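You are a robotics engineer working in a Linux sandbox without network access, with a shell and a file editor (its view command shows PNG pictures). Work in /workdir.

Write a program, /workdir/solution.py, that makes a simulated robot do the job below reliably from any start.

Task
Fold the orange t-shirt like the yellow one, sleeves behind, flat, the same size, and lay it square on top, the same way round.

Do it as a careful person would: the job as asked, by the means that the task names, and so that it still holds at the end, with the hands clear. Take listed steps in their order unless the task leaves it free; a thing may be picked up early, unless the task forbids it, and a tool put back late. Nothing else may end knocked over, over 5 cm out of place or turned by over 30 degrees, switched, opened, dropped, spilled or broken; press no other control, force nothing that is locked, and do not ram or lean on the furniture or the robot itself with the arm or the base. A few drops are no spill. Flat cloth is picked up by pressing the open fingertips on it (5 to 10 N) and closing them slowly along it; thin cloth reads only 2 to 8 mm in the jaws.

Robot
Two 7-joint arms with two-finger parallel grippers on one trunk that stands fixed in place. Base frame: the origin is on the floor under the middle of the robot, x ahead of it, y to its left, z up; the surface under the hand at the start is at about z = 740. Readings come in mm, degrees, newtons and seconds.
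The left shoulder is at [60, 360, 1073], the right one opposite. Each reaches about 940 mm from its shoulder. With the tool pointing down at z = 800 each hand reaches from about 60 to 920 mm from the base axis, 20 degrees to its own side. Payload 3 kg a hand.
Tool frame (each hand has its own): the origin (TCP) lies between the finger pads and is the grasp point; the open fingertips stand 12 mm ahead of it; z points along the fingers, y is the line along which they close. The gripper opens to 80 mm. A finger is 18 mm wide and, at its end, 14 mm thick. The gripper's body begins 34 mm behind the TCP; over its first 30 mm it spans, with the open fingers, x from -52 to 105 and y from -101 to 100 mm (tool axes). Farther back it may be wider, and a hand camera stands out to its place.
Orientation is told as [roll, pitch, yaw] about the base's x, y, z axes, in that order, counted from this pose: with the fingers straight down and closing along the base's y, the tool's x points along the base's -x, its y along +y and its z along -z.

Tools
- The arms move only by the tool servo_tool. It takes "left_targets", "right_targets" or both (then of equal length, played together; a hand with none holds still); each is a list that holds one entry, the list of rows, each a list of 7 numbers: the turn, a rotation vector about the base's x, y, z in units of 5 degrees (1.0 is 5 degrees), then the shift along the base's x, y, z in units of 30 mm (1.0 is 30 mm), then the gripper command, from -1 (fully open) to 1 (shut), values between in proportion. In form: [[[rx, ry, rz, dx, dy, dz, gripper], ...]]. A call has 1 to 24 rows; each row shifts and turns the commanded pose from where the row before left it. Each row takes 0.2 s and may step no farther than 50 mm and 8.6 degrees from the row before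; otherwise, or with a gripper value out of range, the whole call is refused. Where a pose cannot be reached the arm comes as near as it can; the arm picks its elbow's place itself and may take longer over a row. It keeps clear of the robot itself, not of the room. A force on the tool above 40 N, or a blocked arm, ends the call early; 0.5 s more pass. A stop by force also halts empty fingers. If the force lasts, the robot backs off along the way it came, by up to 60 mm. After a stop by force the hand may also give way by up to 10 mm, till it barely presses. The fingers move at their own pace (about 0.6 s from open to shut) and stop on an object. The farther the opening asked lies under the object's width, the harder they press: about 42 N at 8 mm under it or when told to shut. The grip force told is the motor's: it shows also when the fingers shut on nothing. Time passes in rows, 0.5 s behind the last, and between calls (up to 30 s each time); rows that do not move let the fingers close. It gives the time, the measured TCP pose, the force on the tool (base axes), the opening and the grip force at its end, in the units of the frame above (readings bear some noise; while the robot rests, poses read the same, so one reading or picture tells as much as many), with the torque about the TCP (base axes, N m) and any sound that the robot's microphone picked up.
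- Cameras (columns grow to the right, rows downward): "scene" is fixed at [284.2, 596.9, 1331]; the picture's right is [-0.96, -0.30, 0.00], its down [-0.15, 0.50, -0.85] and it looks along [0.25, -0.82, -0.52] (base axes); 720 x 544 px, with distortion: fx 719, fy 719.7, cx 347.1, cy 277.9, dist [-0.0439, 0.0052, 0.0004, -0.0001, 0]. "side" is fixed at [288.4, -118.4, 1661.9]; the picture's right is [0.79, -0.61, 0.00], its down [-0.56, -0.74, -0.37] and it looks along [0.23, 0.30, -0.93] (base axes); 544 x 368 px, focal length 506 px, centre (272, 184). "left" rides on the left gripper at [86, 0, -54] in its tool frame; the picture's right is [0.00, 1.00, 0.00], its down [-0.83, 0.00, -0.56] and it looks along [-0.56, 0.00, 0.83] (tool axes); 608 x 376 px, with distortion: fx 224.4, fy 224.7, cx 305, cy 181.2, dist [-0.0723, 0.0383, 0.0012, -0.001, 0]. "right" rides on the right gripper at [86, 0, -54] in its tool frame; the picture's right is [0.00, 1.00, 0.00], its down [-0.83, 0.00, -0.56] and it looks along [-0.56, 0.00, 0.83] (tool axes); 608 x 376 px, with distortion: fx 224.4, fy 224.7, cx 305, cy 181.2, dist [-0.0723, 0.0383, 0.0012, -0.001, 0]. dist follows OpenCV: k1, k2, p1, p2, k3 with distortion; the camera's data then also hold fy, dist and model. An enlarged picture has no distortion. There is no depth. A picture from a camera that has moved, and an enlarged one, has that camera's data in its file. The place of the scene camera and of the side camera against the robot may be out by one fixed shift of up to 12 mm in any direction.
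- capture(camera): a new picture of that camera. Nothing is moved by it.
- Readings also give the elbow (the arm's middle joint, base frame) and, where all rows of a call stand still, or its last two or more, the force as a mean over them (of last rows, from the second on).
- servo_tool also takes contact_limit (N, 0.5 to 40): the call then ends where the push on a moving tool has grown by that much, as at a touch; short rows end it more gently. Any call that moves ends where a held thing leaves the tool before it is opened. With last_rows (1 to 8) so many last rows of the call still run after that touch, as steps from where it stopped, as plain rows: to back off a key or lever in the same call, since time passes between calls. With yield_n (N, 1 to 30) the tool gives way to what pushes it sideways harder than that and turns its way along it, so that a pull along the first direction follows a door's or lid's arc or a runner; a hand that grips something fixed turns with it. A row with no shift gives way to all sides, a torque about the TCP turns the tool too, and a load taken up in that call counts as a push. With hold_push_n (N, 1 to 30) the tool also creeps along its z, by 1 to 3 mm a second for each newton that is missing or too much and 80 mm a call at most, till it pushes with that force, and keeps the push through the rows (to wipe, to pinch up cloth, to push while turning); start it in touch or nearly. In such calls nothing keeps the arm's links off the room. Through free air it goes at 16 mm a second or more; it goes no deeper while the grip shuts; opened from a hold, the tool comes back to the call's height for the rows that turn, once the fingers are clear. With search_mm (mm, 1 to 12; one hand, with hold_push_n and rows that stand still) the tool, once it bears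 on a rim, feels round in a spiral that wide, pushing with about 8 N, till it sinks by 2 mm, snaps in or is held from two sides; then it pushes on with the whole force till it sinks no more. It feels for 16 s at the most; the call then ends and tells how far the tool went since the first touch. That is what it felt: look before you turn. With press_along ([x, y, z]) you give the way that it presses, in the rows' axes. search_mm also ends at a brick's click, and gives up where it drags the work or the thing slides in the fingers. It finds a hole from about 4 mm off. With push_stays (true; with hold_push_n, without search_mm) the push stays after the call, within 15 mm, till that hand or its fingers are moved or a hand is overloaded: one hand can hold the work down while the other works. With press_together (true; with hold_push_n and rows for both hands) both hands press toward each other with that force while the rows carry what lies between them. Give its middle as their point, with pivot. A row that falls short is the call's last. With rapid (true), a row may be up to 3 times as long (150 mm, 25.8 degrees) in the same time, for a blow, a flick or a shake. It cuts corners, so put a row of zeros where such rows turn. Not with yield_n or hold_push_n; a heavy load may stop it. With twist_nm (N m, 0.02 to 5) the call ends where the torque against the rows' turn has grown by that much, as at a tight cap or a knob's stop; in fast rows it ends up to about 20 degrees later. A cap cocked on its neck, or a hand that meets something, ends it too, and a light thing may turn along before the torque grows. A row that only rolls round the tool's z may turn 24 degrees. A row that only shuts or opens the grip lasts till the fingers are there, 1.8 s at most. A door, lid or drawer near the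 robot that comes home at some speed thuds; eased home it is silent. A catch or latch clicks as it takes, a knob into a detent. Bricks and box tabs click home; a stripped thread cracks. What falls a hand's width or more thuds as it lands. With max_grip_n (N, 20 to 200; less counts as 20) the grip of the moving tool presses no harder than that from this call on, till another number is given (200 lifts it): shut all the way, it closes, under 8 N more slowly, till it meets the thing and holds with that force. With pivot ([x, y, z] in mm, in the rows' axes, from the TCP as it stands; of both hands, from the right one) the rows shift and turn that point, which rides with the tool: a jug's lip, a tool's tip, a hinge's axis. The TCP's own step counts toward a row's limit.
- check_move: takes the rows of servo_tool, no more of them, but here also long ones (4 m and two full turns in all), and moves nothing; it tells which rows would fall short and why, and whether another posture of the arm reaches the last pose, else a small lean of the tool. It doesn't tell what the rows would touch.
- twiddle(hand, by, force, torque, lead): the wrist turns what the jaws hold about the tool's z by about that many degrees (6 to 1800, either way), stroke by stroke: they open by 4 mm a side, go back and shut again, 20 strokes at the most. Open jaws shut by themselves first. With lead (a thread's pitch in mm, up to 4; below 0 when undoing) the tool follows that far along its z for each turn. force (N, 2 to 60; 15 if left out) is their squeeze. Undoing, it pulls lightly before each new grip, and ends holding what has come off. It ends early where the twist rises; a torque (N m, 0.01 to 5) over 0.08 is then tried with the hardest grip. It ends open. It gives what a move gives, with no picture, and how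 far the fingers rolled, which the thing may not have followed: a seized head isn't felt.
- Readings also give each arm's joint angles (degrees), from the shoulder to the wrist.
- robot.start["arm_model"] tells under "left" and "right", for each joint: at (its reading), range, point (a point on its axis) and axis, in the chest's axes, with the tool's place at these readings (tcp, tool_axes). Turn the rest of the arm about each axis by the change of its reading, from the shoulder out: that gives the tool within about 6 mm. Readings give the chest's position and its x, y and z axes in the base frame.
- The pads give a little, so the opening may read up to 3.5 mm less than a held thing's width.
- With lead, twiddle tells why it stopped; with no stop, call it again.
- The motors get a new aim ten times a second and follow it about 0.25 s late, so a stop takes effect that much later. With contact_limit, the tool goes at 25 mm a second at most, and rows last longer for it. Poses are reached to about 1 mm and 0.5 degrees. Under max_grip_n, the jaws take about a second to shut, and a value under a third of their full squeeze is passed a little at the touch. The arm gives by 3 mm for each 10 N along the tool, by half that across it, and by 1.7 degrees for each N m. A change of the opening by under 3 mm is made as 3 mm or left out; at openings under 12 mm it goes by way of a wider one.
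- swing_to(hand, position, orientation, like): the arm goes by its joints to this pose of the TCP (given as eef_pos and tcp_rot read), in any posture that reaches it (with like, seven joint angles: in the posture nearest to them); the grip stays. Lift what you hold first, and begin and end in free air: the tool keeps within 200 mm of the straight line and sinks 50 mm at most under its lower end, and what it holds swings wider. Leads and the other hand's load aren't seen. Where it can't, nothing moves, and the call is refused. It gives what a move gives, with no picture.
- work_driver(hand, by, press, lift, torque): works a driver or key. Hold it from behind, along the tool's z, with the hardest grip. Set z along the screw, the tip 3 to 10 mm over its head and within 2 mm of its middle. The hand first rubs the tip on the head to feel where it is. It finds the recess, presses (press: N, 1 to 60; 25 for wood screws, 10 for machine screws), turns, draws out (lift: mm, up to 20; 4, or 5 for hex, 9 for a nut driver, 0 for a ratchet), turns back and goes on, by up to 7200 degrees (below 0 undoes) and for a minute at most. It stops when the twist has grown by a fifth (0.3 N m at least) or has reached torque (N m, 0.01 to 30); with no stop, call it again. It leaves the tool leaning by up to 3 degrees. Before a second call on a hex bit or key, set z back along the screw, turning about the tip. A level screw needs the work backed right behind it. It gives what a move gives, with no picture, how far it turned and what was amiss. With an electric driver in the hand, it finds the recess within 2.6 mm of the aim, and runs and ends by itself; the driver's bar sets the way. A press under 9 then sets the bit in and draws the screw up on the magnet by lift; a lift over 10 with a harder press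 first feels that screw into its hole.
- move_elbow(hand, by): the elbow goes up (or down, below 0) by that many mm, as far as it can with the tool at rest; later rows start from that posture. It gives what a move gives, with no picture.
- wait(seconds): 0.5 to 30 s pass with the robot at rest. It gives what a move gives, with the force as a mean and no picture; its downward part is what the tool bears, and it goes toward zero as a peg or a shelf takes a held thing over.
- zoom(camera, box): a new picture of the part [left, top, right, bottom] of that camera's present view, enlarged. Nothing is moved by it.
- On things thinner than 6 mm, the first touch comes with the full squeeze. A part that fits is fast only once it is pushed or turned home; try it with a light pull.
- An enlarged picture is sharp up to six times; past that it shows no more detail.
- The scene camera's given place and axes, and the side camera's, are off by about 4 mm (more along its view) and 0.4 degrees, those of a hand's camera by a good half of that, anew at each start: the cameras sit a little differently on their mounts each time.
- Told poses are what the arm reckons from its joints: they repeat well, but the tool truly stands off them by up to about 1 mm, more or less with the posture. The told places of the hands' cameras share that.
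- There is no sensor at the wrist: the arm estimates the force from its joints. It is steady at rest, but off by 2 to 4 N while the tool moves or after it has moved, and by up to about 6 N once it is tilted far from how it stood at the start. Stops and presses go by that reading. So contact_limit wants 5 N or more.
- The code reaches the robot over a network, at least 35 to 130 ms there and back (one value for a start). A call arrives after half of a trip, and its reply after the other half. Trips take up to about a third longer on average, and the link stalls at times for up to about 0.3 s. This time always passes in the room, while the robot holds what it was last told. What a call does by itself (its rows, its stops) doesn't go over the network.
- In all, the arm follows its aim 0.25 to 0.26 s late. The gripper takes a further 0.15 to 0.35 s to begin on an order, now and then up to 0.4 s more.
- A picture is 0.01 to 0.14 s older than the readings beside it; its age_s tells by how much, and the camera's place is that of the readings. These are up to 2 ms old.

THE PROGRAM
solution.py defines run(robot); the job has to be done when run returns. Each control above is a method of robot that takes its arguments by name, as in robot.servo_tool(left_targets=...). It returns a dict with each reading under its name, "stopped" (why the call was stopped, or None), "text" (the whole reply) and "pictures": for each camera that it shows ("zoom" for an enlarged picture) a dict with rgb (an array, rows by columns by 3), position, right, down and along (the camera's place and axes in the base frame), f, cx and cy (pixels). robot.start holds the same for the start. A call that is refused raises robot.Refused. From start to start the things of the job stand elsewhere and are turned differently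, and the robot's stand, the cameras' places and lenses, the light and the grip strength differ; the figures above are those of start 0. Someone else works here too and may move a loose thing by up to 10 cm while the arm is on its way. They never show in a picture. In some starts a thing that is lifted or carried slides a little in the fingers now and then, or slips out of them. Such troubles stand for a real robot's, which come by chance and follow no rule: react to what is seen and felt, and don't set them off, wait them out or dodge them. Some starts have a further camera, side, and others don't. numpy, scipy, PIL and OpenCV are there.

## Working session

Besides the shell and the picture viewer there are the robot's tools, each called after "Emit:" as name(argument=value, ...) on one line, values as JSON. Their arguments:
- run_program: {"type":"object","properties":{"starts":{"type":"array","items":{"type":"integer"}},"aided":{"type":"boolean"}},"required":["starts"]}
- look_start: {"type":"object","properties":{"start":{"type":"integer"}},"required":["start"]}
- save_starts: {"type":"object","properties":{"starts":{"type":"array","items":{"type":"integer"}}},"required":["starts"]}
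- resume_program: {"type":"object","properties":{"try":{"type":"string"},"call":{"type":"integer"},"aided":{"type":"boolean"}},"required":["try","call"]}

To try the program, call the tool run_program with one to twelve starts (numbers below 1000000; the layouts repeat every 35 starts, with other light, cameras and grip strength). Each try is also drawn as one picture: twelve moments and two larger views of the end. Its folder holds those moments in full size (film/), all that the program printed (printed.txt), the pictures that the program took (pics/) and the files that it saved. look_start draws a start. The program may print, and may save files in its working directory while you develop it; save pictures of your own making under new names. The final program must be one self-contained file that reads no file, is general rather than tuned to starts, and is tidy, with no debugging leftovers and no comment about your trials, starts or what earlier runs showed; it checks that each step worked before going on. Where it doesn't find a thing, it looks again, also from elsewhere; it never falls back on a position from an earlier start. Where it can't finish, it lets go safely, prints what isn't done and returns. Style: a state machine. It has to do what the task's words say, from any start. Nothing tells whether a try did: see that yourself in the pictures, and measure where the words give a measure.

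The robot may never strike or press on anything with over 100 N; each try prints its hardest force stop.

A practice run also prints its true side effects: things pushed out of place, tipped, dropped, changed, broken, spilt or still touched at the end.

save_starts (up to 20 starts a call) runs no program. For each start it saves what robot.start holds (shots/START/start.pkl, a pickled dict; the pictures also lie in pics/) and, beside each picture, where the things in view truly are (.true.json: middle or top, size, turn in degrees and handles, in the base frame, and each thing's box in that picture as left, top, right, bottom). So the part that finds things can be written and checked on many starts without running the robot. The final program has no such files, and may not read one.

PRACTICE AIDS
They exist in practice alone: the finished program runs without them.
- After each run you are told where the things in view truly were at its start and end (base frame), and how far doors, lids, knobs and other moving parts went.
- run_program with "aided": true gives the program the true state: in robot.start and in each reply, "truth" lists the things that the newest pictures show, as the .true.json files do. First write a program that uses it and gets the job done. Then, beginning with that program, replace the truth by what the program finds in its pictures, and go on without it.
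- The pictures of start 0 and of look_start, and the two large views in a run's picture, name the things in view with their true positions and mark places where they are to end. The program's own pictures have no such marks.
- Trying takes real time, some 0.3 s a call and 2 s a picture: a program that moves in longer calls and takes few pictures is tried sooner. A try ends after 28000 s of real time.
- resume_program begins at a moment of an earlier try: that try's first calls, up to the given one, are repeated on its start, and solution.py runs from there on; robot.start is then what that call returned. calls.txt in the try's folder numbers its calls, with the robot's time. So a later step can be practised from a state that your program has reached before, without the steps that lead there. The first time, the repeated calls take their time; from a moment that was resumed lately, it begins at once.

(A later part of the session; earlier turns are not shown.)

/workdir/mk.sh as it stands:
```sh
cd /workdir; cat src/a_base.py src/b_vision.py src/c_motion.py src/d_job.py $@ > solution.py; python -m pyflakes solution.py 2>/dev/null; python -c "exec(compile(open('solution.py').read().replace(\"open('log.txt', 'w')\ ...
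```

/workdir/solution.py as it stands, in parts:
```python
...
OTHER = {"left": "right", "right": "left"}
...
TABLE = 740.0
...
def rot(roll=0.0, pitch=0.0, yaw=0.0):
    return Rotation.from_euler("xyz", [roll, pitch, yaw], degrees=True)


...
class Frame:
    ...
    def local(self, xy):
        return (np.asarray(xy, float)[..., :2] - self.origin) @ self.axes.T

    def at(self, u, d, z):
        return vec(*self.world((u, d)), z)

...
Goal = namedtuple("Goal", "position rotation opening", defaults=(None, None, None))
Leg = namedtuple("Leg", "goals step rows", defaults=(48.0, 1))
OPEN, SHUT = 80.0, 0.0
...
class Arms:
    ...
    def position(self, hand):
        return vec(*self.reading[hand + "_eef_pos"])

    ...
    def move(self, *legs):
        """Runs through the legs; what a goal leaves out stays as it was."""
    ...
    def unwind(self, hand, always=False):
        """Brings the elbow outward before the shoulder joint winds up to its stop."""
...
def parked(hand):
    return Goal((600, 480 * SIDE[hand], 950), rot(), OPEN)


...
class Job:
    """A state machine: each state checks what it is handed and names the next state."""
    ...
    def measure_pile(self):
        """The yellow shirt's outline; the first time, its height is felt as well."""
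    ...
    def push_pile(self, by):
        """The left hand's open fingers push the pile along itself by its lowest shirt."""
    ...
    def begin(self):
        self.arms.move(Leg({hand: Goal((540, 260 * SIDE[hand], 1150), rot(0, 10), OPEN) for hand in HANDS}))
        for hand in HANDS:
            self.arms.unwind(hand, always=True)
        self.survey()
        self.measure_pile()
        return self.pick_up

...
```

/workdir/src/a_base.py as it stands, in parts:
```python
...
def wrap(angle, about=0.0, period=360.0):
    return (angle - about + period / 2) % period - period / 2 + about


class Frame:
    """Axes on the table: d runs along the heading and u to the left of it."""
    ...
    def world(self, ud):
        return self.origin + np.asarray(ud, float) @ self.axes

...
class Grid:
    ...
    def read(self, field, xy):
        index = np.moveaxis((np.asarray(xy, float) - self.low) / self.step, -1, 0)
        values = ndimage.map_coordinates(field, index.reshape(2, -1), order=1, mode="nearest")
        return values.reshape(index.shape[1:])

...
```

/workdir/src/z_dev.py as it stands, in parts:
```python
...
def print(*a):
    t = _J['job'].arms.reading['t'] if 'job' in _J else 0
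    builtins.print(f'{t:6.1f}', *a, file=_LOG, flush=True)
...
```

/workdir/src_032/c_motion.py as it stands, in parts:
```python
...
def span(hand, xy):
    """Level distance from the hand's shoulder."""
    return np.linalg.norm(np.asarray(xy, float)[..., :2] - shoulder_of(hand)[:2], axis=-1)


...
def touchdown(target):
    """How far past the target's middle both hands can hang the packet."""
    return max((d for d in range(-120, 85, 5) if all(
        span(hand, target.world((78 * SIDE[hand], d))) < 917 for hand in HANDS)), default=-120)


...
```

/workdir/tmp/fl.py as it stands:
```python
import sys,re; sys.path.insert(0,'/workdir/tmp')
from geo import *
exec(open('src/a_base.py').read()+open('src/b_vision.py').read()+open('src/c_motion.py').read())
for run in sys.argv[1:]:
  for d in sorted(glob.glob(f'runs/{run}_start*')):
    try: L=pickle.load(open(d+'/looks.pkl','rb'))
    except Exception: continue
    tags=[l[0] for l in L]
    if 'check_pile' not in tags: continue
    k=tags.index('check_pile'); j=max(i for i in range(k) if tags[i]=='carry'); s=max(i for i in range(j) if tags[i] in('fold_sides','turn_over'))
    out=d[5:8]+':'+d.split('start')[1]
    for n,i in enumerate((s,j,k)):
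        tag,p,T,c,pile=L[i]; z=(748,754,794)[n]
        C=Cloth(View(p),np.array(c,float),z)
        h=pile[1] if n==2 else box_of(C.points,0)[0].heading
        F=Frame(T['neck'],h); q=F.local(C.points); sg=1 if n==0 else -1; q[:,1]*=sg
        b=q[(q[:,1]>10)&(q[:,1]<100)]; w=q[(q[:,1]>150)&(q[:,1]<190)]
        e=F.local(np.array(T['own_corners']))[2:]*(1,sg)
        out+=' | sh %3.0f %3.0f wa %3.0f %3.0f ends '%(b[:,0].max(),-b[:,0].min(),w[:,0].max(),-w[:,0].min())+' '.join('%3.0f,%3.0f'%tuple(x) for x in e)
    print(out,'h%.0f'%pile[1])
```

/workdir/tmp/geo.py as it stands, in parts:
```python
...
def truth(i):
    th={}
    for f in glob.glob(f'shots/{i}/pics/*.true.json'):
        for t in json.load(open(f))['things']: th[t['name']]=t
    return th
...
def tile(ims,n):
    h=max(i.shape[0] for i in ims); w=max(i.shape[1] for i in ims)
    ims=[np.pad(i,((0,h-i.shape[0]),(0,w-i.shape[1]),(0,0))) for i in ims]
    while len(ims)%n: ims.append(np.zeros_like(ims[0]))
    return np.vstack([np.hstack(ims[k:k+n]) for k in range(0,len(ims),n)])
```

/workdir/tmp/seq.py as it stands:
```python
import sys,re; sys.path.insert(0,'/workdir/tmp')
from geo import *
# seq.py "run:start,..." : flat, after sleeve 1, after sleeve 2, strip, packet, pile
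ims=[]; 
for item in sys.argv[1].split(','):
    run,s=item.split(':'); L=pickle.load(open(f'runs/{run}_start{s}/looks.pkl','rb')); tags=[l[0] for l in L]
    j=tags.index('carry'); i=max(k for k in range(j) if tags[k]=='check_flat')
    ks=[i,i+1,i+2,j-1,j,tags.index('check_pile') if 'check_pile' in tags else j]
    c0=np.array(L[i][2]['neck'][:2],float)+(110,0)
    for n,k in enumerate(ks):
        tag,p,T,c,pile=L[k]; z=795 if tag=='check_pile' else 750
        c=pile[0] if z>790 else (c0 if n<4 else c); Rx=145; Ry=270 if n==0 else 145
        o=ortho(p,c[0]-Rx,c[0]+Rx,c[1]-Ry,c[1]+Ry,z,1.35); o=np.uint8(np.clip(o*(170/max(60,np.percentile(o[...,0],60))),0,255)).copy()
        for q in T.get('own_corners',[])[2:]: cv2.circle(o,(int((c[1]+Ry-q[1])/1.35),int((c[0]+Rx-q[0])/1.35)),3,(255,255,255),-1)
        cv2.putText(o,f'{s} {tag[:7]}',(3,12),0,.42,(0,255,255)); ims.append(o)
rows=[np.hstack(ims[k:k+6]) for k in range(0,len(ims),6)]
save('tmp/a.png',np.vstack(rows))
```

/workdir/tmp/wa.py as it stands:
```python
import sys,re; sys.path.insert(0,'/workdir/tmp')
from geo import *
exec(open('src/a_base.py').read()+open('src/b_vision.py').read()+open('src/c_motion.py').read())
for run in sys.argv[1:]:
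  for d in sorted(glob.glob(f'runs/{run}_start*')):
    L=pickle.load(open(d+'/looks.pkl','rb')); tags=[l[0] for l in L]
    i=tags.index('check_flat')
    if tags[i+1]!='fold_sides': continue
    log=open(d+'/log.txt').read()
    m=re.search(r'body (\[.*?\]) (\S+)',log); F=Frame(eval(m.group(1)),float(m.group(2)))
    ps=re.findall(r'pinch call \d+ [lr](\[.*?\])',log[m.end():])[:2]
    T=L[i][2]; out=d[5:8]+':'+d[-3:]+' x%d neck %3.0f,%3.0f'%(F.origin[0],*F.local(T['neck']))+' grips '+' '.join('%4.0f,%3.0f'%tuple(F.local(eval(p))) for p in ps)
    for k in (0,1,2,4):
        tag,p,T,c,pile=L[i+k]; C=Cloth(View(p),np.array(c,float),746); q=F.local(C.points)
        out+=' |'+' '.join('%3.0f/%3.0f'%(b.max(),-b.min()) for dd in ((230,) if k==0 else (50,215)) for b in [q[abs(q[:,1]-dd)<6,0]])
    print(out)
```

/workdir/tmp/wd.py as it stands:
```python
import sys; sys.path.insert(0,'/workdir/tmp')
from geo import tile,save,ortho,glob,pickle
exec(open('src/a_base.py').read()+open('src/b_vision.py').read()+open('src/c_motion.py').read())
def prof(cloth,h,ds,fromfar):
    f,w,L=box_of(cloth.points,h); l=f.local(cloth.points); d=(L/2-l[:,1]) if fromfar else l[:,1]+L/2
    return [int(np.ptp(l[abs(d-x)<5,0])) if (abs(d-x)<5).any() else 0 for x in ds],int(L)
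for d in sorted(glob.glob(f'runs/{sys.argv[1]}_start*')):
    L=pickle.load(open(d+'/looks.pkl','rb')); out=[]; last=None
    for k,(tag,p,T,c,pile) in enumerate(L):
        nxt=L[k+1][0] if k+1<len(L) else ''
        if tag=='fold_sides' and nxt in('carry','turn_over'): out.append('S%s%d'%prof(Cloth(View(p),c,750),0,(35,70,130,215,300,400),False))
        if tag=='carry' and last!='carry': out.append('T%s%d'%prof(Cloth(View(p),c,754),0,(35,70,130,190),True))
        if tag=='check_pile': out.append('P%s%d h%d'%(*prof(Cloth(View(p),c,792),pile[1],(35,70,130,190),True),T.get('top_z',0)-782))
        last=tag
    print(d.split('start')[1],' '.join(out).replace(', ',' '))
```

```bash
cd /workdir && cat tmp/geo.py | head -60; ls tmp | head -80
```

```text
import numpy as np, cv2, pickle, json, glob
def project(p, P):
    P=np.asarray(P,float); d=P-np.asarray(p['position'])
    x=d@np.asarray(p['right']); y=d@np.asarray(p['down']); z=d@np.asarray(p['along'])
    ok=z>1
    z=np.where(ok,z,1); x=x/z; y=y/z
    r2=x*x+y*y
    if 'dist' in p and p['dist'] is not None:
        k1,k2,p1,p2,k3=p['dist']
        s=1+k1*r2+k2*r2*r2+k3*r2**3
        x,y=x*s+2*p1*x*y+p2*(r2+2*x*x), y*s+p1*(r2+2*y*y)+2*p2*x*y
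    u=p['f']*x+p['cx']; v=p.get('fy',p['f'])*y+p['cy']
    u=np.where(ok&(r2<4),u,-1e4)
    return u,v
def ortho(p, x0,x1,y0,y1,z,res=2.0):
    xs=np.arange(x1,x0,-res); ys=np.arange(y1,y0,-res)
    X,Y=np.meshgrid(xs,ys,indexing='ij')
    u,v=project(p,np.stack([X,Y,np.full_like(X,z)],-1))
    return cv2.remap(p['rgb'],u.astype('f4'),v.astype('f4'),cv2.INTER_LINEAR)
def truth(i):
    th={}
    for f in glob.glob(f'shots/{i}/pics/*.true.json'):
        for t in json.load(open(f))['things']: th[t['name']]=t
    return th
def loadpic(f):
    p=json.load(open(f.replace('.png','.json'))); p['rgb']=cv2.imread(f)[...,::-1].copy(); return p
def save(f,im): cv2.imwrite(f,np.ascontiguousarray(im[...,::-1]) if im.ndim==3 else im)
def tile(ims,n):
    h=max(i.shape[0] for i in ims); w=max(i.shape[1] for i in ims)
    ims=[np.pad(i,((0,h-i.shape[0]),(0,w-i.shape[1]),(0,0))) for i in ims]
    while len(ims)%n: ims.append(np.zeros_like(ims[0]))
    return np.vstack([np.hstack(ims[k:k+n]) for k in range(0,len(ims),n)])
a.png
b.png
c1.py
c2.py
dz.py
e1.py
e2.py
e3.py
e4.py
e5.py
e6.py
e7.py
ed.py
fk.py
fl.py
geo.py
h1.py
h2.py
h3.py
h4.py
h5.py
h6.py
hp.py
hv.py
lg.py
lib0.py
lib1.py
lib2.py
lk.py
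looks.py
m1.png
m1.py
m2.png
mock.py
ov.py
p1.py
p2.py
p3.py
p4.py
pl.py
pr.py
q1.py
q2.py
q3.py
q4.py
q5.py
q6.py
rp.py
rv.py
seq.py
sh.py
show.py
sn.py
st.py
sv.py
t1.py
t2.py
t3.py
t4.py
t5.py
tail.py
to.py
wa.py
wd.py
x.sh
x10.py
x11.py
x12.py
x15.py
x9.py
```

```bash
cd /workdir && cat tmp/fk.py | head -70; python - <<'E'
import sys; sys.path.insert(0,'tmp')
exec(open('src/a_base.py').read()); exec(open('src/b_vision.py').read()); exec(open('src/c_motion.py').read())
from geo import truth
for i in range(35):
    t=truth(i); y=[v for k,v in t.items() if 'yellow' in k][0]
    f=Frame(y['centre'],wrap(y['yaw']+90))
    if touchdown(f)<80: print(i,np.round(f.origin),round(f.heading),touchdown(f), 'excess',round(span('right',f.world((-78,80)))-917), [ (k,np.round(v.get('centre',[0,0])[:2]).tolist()) for k,v in t.items() if 'shirt' not in k and 'tee' not in k])
E
```

```text
import pickle, numpy as np
from scipy.spatial.transform import Rotation as R
M=pickle.load(open('/workdir/shots/13/start.pkl','rb'))['arm_model']
def fk(hand,q):
    m=M[hand]; P=np.array(m['point']+[m['tcp']],float); A=np.array(m['axis'],float)
    for i in range(7):
        r=R.from_rotvec(A[i]/np.linalg.norm(A[i])*(q[i]-m['at'][i]),degrees=True)
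        P[i+1:]=P[i]+r.apply(P[i+1:]-P[i]); A[i+1:]=r.apply(A[i+1:]) if i<6 else A[i+1:]
    return (P+(0,0,1073)).round().astype(int),A.round(2)
14 [560. 478.] 9 -5 excess 57 []
23 [819. 236.] -36 75 excess 0 [('washing basket', [877.0, -389.0])]
26 [735. 319.] -17 50 excess 15 []
27 [497. 427.] 31 55 excess 20 []
28 [725. 339.] 32 -35 excess 110 []
```

```bash
cd /workdir && ls runs/033_start658/film runs/029_start553/film; tail -14 runs/033_start658/calls.txt | cut -c1-200; python - <<'E'
import sys,glob; sys.path.insert(0,'tmp')
from geo import *
fs=sorted(glob.glob('runs/033_start658/film/*'))[-4:]+sorted(glob.glob('runs/029_start553/film/*'))[-4:]
ims=[cv2.imread(f) for f in fs if f.endswith(('png','jpg'))]
print([i.shape for i in ims])
cv2.imwrite('tmp/a.png',tile([cv2.resize(i,(480,363)) for i in ims],4))
E
```

```text
runs/029_start553/film:
00_0s.png
01_17s.png
02_34s.png
03_60s.png
04_84s.png
05_106s.png
06_121s.png
07_146s.png
08_177s.png
09_210s.png
10_251s.png
11_292s.png

runs/033_start658/film:
00_0s.png
01_17s.png
02_29s.png
03_53s.png
04_74s.png
05_97s.png
06_112s.png
07_136s.png
08_162s.png
09_200s.png
10_225s.png
11_263s.png
134 239.9 s servo_tool
135 239.9 s capture
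136 242.9 s servo_tool
137 244.8 s servo_tool
138 249.0 s servo_tool
139 250.9 s servo_tool
140 252.2 s servo_tool
141 253.4 s servo_tool
142 254.6 s servo_tool
143 256.6 s servo_tool
144 258.7 s servo_tool
145 258.8 s capture
146 261.2 s servo_tool
147 262.8 s servo_tool
[(400, 640, 3), (400, 640, 3), (400, 640, 3), (400, 640, 3), (400, 640, 3), (400, 640, 3), (400, 640, 3), (400, 640, 3)]
```

View /workdir/tmp/a.png

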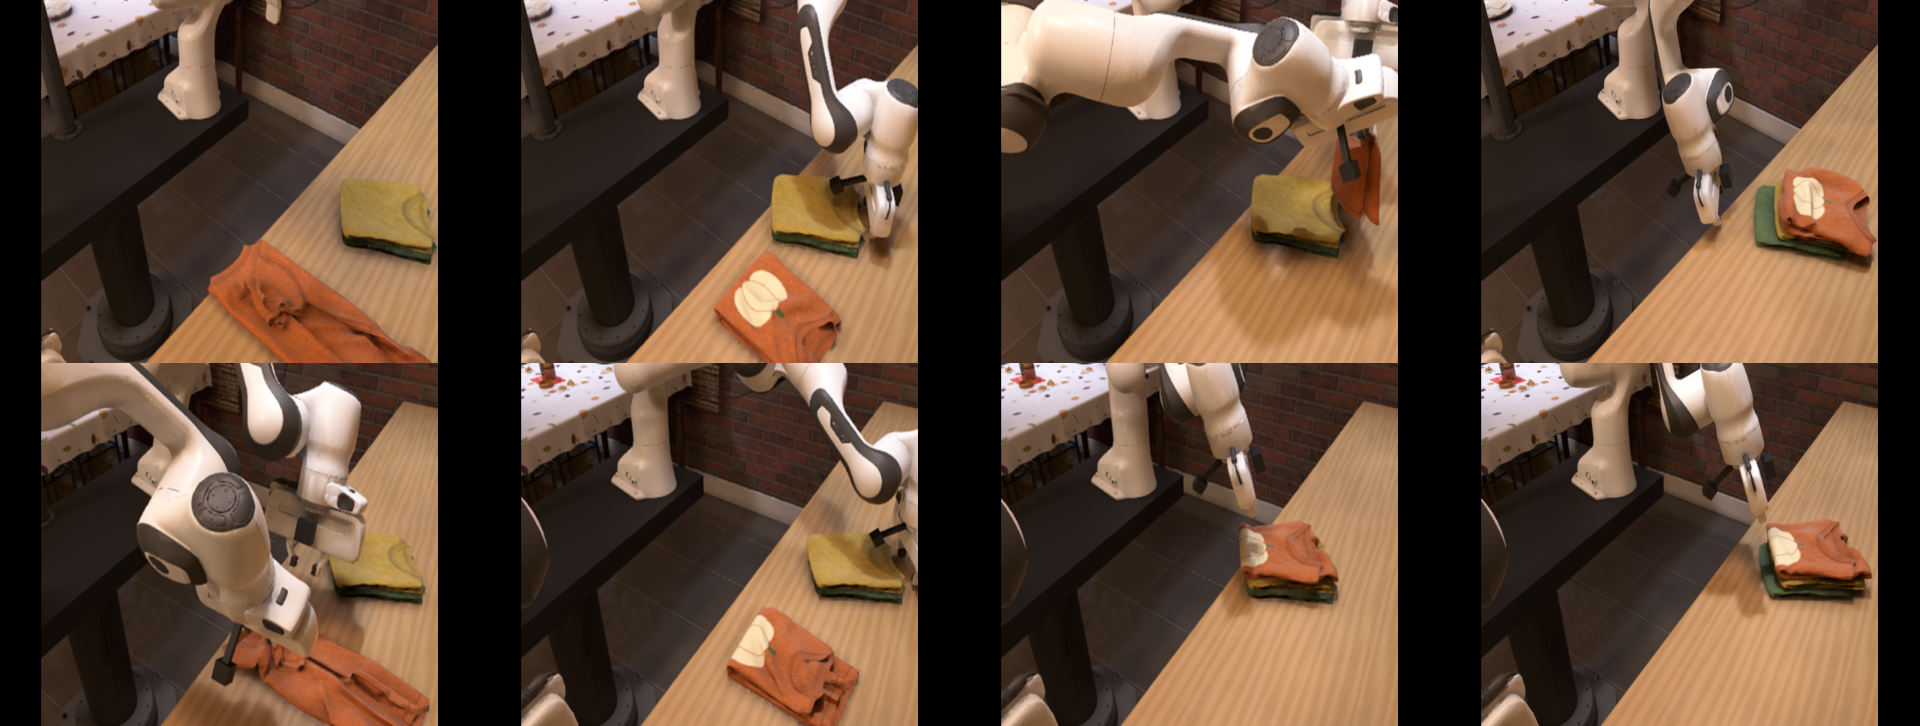

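```bash
cd /workdir && python tmp/fl.py 033 | cut -c1-200; python tmp/wd.py 033 | cut -c1-200; python tmp/wa.py 033 | cut -c1-220; python tmp/seq.py 033:633,033:637,033:640,033:647,033:656,033:658
```

```text
033:630 | sh  87  97 wa  81  97 ends  23,122 -33, 94 | sh  91  93 wa  91  91 ends   7,100  46, 51 | sh  93 126 wa  85 102 ends -38, 40  41, 84 h11
033:633 | sh 101  89 wa 100  82 ends -27,141  24,105 | sh 119  64 wa 119  64 ends  12, 80  46, 55 | sh 106 106 wa  91  92 ends -10, 83  25, 84 h-20
033:637 | sh  95  80 wa  91  84 ends -29,145  -3, 93 | sh  94  80 wa  94  84 ends -42, 69  68, 73 | sh  99 103 wa  88  96 ends -67, 76  13, 81 h-7
033:639 | sh  84  97 wa  84  95 ends  15,123 -44,101 | sh  81  97 wa  82  97 ends   1, 98  74, 81 | sh  80 125 wa  83 103 ends -81, 38  49, 92 h27
033:640 | sh 107  73 wa 104  72 ends -27,142  -9, 95 | sh 113  62 wa 118  66 ends  16, 60   4, 21 | sh 110 103 wa  93  92 ends   2, 96   7, 88 h-27
033:643 | sh 103  85 wa  97  82 ends  25,129 -32, 86 | sh  98  79 wa 101  77 ends  27,115  18, 53 | sh 107  92 wa  97  84 ends  42, 54  17, 73 h14
033:647 | sh  96  86 wa  90  87 ends -20,141  -5,102 | sh 107 104 wa  86  93 ends  -7, 47  93,141 | sh 110 113 wa  86  97 ends  -2, 85  87,136 h-25
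033:651 | sh  85  96 wa  85  95 ends  14,132 -35, 93 | sh  87  94 wa  87  95 ends   6,117  37, 48 | sh  88 115 wa  75 112 ends   6, 50   9, 99 h29
033:656 | sh  85  87 wa  77  79 ends  11,134 -12, 79 | sh  99  88 wa  79  86 ends  16,115  82, 94 | sh 106  94 wa  84  76 ends  33, 69  78, 69 h-15
033:658 | sh  87  87 wa  87  87 ends -11,143 -30,110 | sh  92  78 wa  96  80 ends -12, 93  56, 81 | sh 104  84 wa 109  68 ends   1, 96  55, 79 h33
630 S[181 181 177 174 173 166]435 T[171 182 181 179]211 P[197 206 208 177]226 h44
633 S[184 187 181 182 179 177]439 T[164 182 180 182]230 P[213 203 189 177]230 h44
635 S[179 184 182 182 172 160]436 T[158 172 176 180]232
637 S[170 170 172 174 172 158]439 T[148 170 176 178]238 P[180 173 193 182]235 h41
639 S[180 179 177 177 170 159]438 T[173 174 176 175]235 P[197 203 201 176]241 h48
640 S[176 180 176 174 174 162]434 T[174 168 172 178]222 P[207 212 193 179]231 h45
643 S[184 186 181 174 170 154]427 T[170 174 176 176]233 P[200 195 186 175]224 h47
645 
647 S[176 176 174 174 168 172]425 T[162 206 204 180]218 P[187 220 203 178]218 h53
651 S[173 177 179 179 173 157]432 T[172 175 178 179]229 P[203 200 193 185]230 h41
656 S[170 168 160 154 154 166]418 T[152 159 172 162]234 P[201 193 178 151]222 h52
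658 S[166 172 174 176 170 164]438 T[158 166 170 176]222 P[181 180 173 177]213 h50
033:630 x333 neck  -2, 14 grips -200,155  212,109 |155/159 |141/104 149/ 93 | 89/ 94  81/ 91 | 88/ 95  83/ 94
033:633 x382 neck   1, 15 grips -212,148  194,126 |155/160 |146/ 99 147/ 93 | 98/ 90  85/ 90 | 98/ 91  90/ 92
033:635 x244 neck  -8, 12 grips -210,157  182, 85 |152/160 |147/111 147/101 | 90/ 96  80/ 96 | 92/ 94  86/100
033:637 x386 neck  -4,  9 grips -201,151  208,123 |154/160 |147/ 91 150/ 83 |101/ 76  91/ 78 |100/ 73  90/ 86
033:639 x247 neck  -4,  9 grips -199,155  221,111 |157/159 |160/108 151/ 97 |173/ 91 162/ 89 | 96/ 84  86/ 90
033:640 x240 neck  -8, 16 grips -210,153  212,123 |154/158 |142/ 92 148/ 85 |105/ 77  95/ 76 |103/ 75  93/ 82
033:643 x232 neck -10, 18 grips -201,161  214,112 |152/158 |137/102 149/ 92 |104/ 82  91/ 81 | 99/ 89  91/ 86
033:645 x379 neck  -2, 17 grips -211,147  204,118 |152/160 |142/ 90 149/ 86 | 94/ 72  81/ 78 | 92/ 72  83/ 82
033:647 x340 neck   2, 20 grips -203,158  204,131 |154/158 |134/ 96 148/ 86 | 97/ 85  87/ 83 |100/ 80  86/ 88
033:651 x240 neck  -3, 13 grips -205,158  216,104 |153/159 |163/107 149/103 | 90/ 88  82/ 94 | 92/ 84  86/ 94
033:656 x494 neck  -1, 23 grips -194,161  207,122 |158/158 |149/ 97 153/ 81 | 92/ 78  82/ 72 | 91/ 79  81/ 75
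033:658 x498 neck   3, 20 grips -194,161  217,130 |156/158 |142/ 90 154/ 82 | 96/ 78  88/ 80 | 98/ 74  98/ 78
```

View /workdir/tmp/a.png

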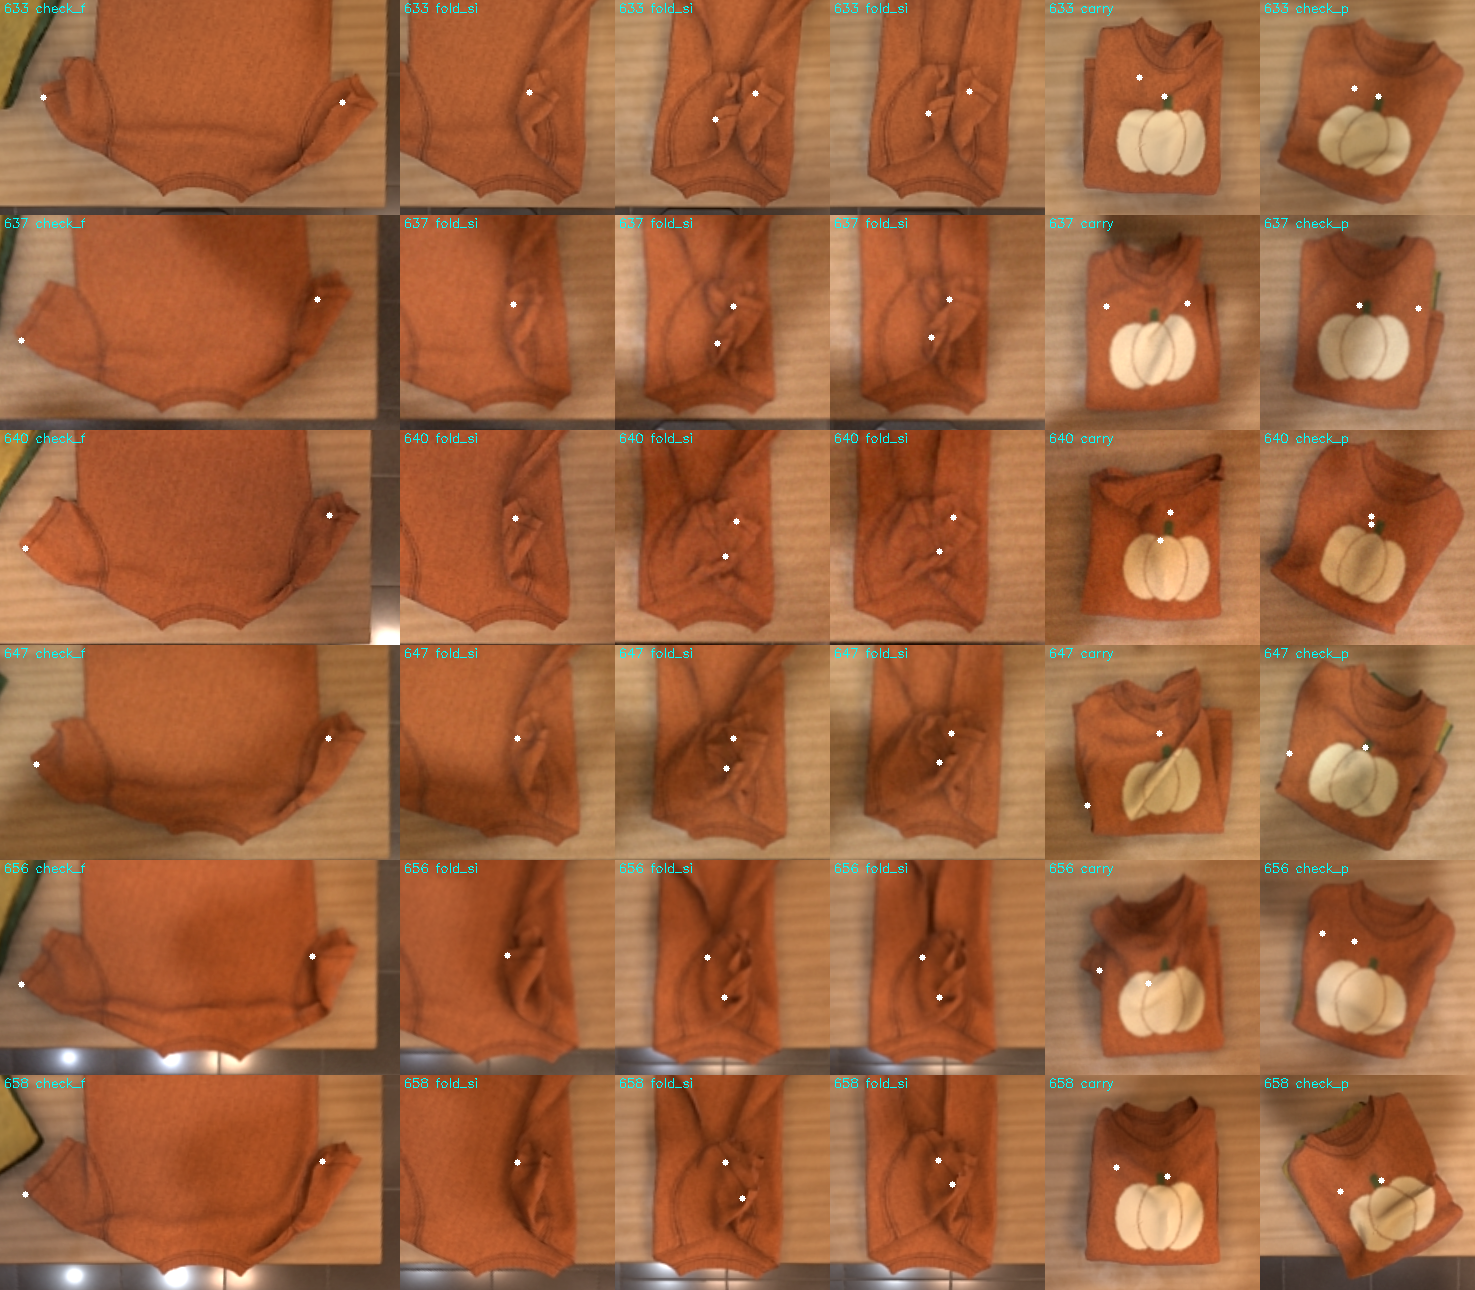

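```bash
cd /workdir && python - <<'E'
import sys,glob; sys.path.insert(0,'tmp')
from geo import *
ims=[]
for s in (633,637,643,651,656):
    im=cv2.imread(f'runs/033_start{s}/film.png'); 
    if not ims: print(im.shape)
    h,w=im.shape[:2]
    ims.append(im[int(h*0.6):,:])
cv2.imwrite('tmp/a.png',cv2.resize(tile(ims,2),None,fx=0.75,fy=0.75))
E
```

```text
(1000, 1280, 3)
```

View /workdir/tmp/a.png

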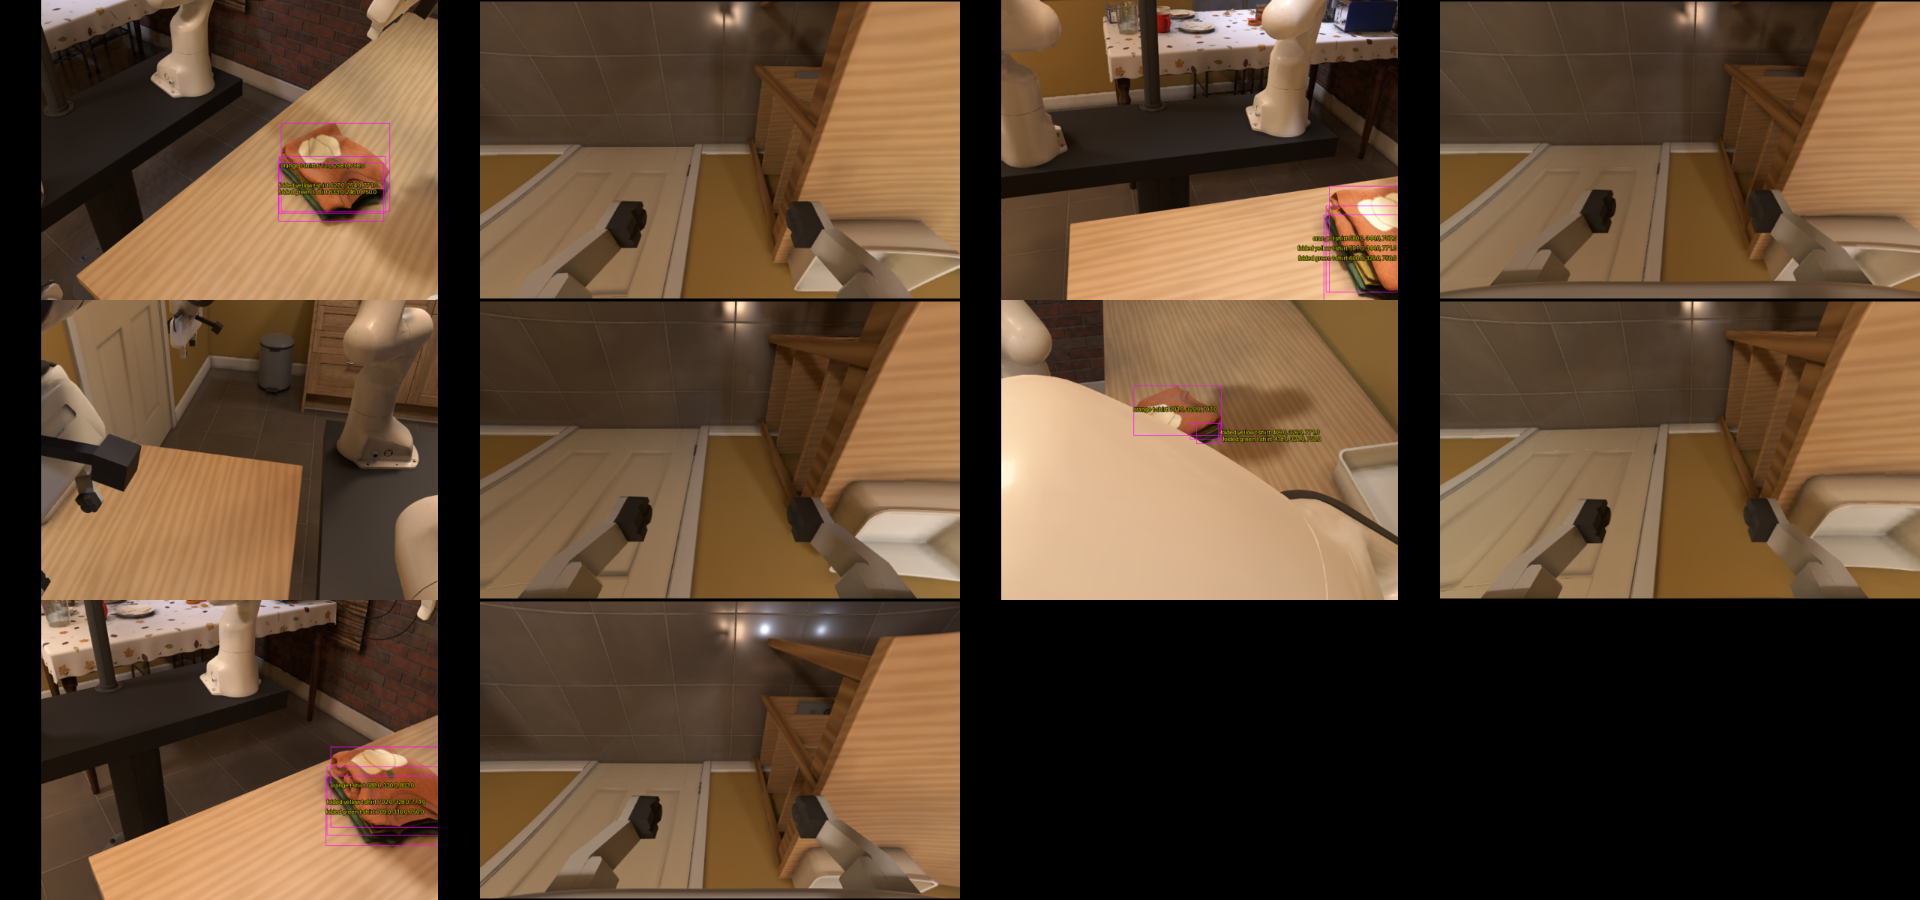

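```bash
cd /workdir && cp -r src src_033 && cat > tmp/x_push.py <<'E'

# ======== experiment tail
import os, builtins, traceback
_LOG = open('log.txt', 'w')
def print(*a): builtins.print(*a, file=_LOG, flush=True)
_S = int(re.sub(r'\D', '', os.getcwd().split('start')[-1]) or 0); DOUBLE = True
V = {693: ('left', 13, 22, 0), 728: ('left', 4, 22, 0), 763: ('left', 4, 22, 1), 798: ('right', 4, 22, 1),
     679: ('left', 4, 22, 1), 714: ('left', 4, 12, 1), 833: ('left', 13, 22, 1), 868: ('right', 13, 22, 1)}
def _r(x): return np.round(x).astype(int).tolist()
def run(robot):
    try:
        job = Job(robot); arms = job.arms
        hand, height, lean, out = V[_S]; print(V[_S])
        job.begin(); home = job.pile.frame.origin
        by = min(80 - touchdown(job.pile.frame), 140)
        job.push_pile(-by); job.measure_pile()
        frame = job.pile.frame; by = frame.local(home)[1]; print('by', by)
        rotation = rot(0, -lean, frame.heading)
        def tips(travel, height, step=48.0):
            place = frame.at(0, (travel - job.pile.length / 2 - 8), TABLE + height)
            return Leg({hand: Goal(place + 12 * rotation.apply([0, 0, 1]), rotation, OPEN)}, step)
        arms.move(Leg({OTHER[hand]: parked(OTHER[hand])}), tips(20, 170))
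        arms.unwind(hand, always=bool(out))
        def log(tag): print(tag, _r(arms.position(hand)), arms.reading[hand + '_ft_force'], _r(arms.reading[hand + '_joint angles']), arms.reading['stopped'] and 'STOP', 'short' if 'short by' in arms.reading['text'] else '')
        log('above')
        with suppress(Trouble): arms.move(tips(-20, 110), tips(-20, height + 15), tips(-20, height, 8))
        log('down')
        for travel in np.arange(5, by + 1, 22):
            with suppress(Trouble): arms.move(tips(travel, height, 6))
            log(travel)
        arms.move(tips(travel - 25, 16, 25), tips(travel - 30, 160))
        job.measure_pile(); print('off', _r(job.pile.frame.origin - home), job.pile.frame.heading - frame.heading)
    except Exception: print(traceback.format_exc())
E
sh mk.sh tmp/x_push.py && python -c "import ast;ast.parse(open('solution.py').read())"
```

```text
(no output)
```

Emit:
run_program(starts=[693,728,763,798,833,868,679,714], aided=true)

```text
start 693: the program ran to its end; ended at 54 s after 34 calls; force stops 2, the hardest at 40 N; side effects: tee pile was pushed out of place; picture: runs/034_start693/film.png
truly, at the start (base frame, mm): orange t-shirt middle [659.0, -3.0, 768.0], its own corners (two of the hem, then the upper outer ends) [[655.0, 40.0, 742.0], [652.0, -31.0, 741.0], [721.0, 27.0, 751.0], [679.0, 73.0, 741.0]], the middle of its top edge [685.0, 56.0, 754.0], 19% lying open; folded yellow t-shirt middle [725.0, 339.0, 771.0], turned -58.0 degrees; folded green t-shirt middle [737.0, 334.0, 750.0], turned -61.0 degrees
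truly, at the end (base frame, mm): orange t-shirt middle [659.0, -3.0, 768.0], its own corners (two of the hem, then the upper outer ends) [[655.0, 40.0, 742.0], [652.0, -31.0, 741.0], [721.0, 27.0, 751.0], [679.0, 73.0, 741.0]], the middle of its top edge [685.0, 56.0, 754.0], 19% lying open; folded yellow t-shirt middle [701.0, 316.0, 771.0], turned -59.0 degrees; folded green t-shirt middle [691.0, 301.0, 750.0], turned -59.0 degrees

start 728: the program ran to its end; ended at 52 s after 34 calls; force stops 1, the hardest at 40 N; side effects: none; picture: runs/034_start728/film.png
truly, at the start (base frame, mm): orange t-shirt middle [659.0, -3.0, 768.0], its own corners (two of the hem, then the upper outer ends) [[655.0, 40.0, 742.0], [652.0, -31.0, 741.0], [721.0, 27.0, 751.0], [679.0, 73.0, 741.0]], the middle of its top edge [685.0, 56.0, 754.0], 19% lying open; folded yellow t-shirt middle [725.0, 339.0, 771.0], turned -58.0 degrees; folded green t-shirt middle [737.0, 334.0, 750.0], turned -61.0 degrees
truly, at the end (base frame, mm): orange t-shirt middle [659.0, -3.0, 768.0], its own corners (two of the hem, then the upper outer ends) [[655.0, 40.0, 742.0], [652.0, -31.0, 741.0], [721.0, 27.0, 751.0], [679.0, 73.0, 741.0]], the middle of its top edge [685.0, 56.0, 754.0], 19% lying open; folded yellow t-shirt middle [696.0, 317.0, 771.0], turned -54.0 degrees; folded green t-shirt middle [706.0, 313.0, 750.0], turned -56.0 degrees

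start 763: the program ran to its end; ended at 58 s after 36 calls; force stops 0; side effects: none; picture: runs/034_start763/film.png
truly, at the start (base frame, mm): orange t-shirt middle [659.0, -3.0, 768.0], its own corners (two of the hem, then the upper outer ends) [[655.0, 40.0, 742.0], [652.0, -31.0, 741.0], [721.0, 27.0, 751.0], [679.0, 73.0, 741.0]], the middle of its top edge [685.0, 56.0, 754.0], 19% lying open; folded yellow t-shirt middle [725.0, 339.0, 771.0], turned -58.0 degrees; folded green t-shirt middle [737.0, 334.0, 750.0], turned -61.0 degrees
truly, at the end (base frame, mm): orange t-shirt middle [659.0, -3.0, 768.0], its own corners (two of the hem, then the upper outer ends) [[655.0, 40.0, 742.0], [652.0, -31.0, 741.0], [721.0, 27.0, 751.0], [679.0, 73.0, 741.0]], the middle of its top edge [685.0, 56.0, 754.0], 19% lying open; folded yellow t-shirt middle [712.0, 333.0, 771.0], turned -54.0 degrees; folded green t-shirt middle [722.0, 329.0, 750.0], turned -56.0 degrees

start 798: the program ran to its end; ended at 60 s after 35 calls; force stops 0; side effects: none; picture: runs/034_start798/film.png
truly, at the start (base frame, mm): orange t-shirt middle [659.0, -3.0, 768.0], its own corners (two of the hem, then the upper outer ends) [[655.0, 40.0, 742.0], [652.0, -31.0, 741.0], [721.0, 27.0, 751.0], [679.0, 73.0, 741.0]], the middle of its top edge [685.0, 56.0, 754.0], 19% lying open; folded yellow t-shirt middle [725.0, 339.0, 771.0], turned -58.0 degrees; folded green t-shirt middle [737.0, 334.0, 750.0], turned -61.0 degrees
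truly, at the end (base frame, mm): orange t-shirt middle [659.0, -3.0, 768.0], its own corners (two of the hem, then the upper outer ends) [[655.0, 40.0, 742.0], [652.0, -31.0, 741.0], [721.0, 27.0, 751.0], [679.0, 73.0, 741.0]], the middle of its top edge [685.0, 56.0, 754.0], 19% lying open; folded yellow t-shirt middle [717.0, 326.0, 771.0], turned -55.0 degrees; folded green t-shirt middle [727.0, 322.0, 750.0], turned -57.0 degrees

start 833: the program ran to its end; ended at 60 s after 36 calls; force stops 3, the hardest at 40 N; side effects: none; picture: runs/034_start833/film.png
truly, at the start (base frame, mm): orange t-shirt middle [659.0, -3.0, 768.0], its own corners (two of the hem, then the upper outer ends) [[655.0, 40.0, 742.0], [652.0, -31.0, 741.0], [721.0, 27.0, 751.0], [679.0, 73.0, 741.0]], the middle of its top edge [685.0, 56.0, 754.0], 19% lying open; folded yellow t-shirt middle [725.0, 339.0, 771.0], turned -58.0 degrees; folded green t-shirt middle [737.0, 334.0, 750.0], turned -61.0 degrees
truly, at the end (base frame, mm): orange t-shirt middle [659.0, -3.0, 768.0], its own corners (two of the hem, then the upper outer ends) [[655.0, 40.0, 742.0], [652.0, -31.0, 741.0], [721.0, 27.0, 751.0], [679.0, 73.0, 741.0]], the middle of its top edge [685.0, 56.0, 754.0], 19% lying open; folded yellow t-shirt middle [711.0, 329.0, 771.0], turned -58.0 degrees; folded green t-shirt middle [698.0, 310.0, 750.0], turned -57.0 degrees

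start 868: the program ran to its end; ended at 62 s after 35 calls; force stops 0; side effects: none; picture: runs/034_start868/film.png
truly, at the start (base frame, mm): orange t-shirt middle [659.0, -3.0, 768.0], its own corners (two of the hem, then the upper outer ends) [[655.0, 40.0, 742.0], [652.0, -31.0, 741.0], [721.0, 27.0, 751.0], [679.0, 73.0, 741.0]], the middle of its top edge [685.0, 56.0, 754.0], 19% lying open; folded yellow t-shirt middle [725.0, 339.0, 771.0], turned -58.0 degrees; folded green t-shirt middle [737.0, 334.0, 750.0], turned -61.0 degrees
truly, at the end (base frame, mm): orange t-shirt middle [659.0, -3.0, 768.0], its own corners (two of the hem, then the upper outer ends) [[655.0, 40.0, 742.0], [652.0, -31.0, 741.0], [721.0, 27.0, 751.0], [679.0, 73.0, 741.0]], the middle of its top edge [685.0, 56.0, 754.0], 19% lying open; folded yellow t-shirt middle [722.0, 338.0, 771.0], turned -55.0 degrees; folded green t-shirt middle [720.0, 330.0, 750.0], turned -56.0 degrees

start 679: the program ran to its end; ended at 51 s after 32 calls; force stops 0; side effects: none; picture: runs/034_start679/film.png
truly, at the start (base frame, mm): orange t-shirt middle [516.0, 67.0, 768.0], its own corners (two of the hem, then the upper outer ends) [[536.0, 106.0, 742.0], [497.0, 47.0, 741.0], [586.0, 61.0, 751.0], [573.0, 122.0, 741.0]], the middle of its top edge [570.0, 105.0, 754.0], 19% lying open; folded yellow t-shirt middle [560.0, 478.0, 771.0], turned -81.0 degrees; folded green t-shirt middle [573.0, 478.0, 750.0], turned -83.0 degrees
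truly, at the end (base frame, mm): orange t-shirt middle [516.0, 67.0, 768.0], its own corners (two of the hem, then the upper outer ends) [[536.0, 106.0, 742.0], [497.0, 47.0, 741.0], [586.0, 61.0, 751.0], [573.0, 122.0, 741.0]], the middle of its top edge [570.0, 105.0, 754.0], 19% lying open; folded yellow t-shirt middle [538.0, 472.0, 771.0], turned -75.0 degrees; folded green t-shirt middle [550.0, 473.0, 750.0], turned -78.0 degrees

start 714: the program ran to its end; ended at 56 s after 34 calls; force stops 0; side effects: none; picture: runs/034_start714/film.png
truly, at the start (base frame, mm): orange t-shirt middle [516.0, 67.0, 768.0], its own corners (two of the hem, then the upper outer ends) [[536.0, 106.0, 742.0], [497.0, 47.0, 741.0], [586.0, 61.0, 751.0], [573.0, 122.0, 741.0]], the middle of its top edge [570.0, 105.0, 754.0], 19% lying open; folded yellow t-shirt middle [560.0, 478.0, 771.0], turned -81.0 degrees; folded green t-shirt middle [573.0, 478.0, 750.0], turned -83.0 degrees
truly, at the end (base frame, mm): orange t-shirt middle [516.0, 67.0, 768.0], its own corners (two of the hem, then the upper outer ends) [[536.0, 106.0, 742.0], [497.0, 47.0, 741.0], [586.0, 61.0, 751.0], [573.0, 122.0, 741.0]], the middle of its top edge [570.0, 105.0, 754.0], 19% lying open; folded yellow t-shirt middle [538.0, 472.0, 771.0], turned -76.0 degrees; folded green t-shirt middle [548.0, 472.0, 750.0], turned -77.0 degrees
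```

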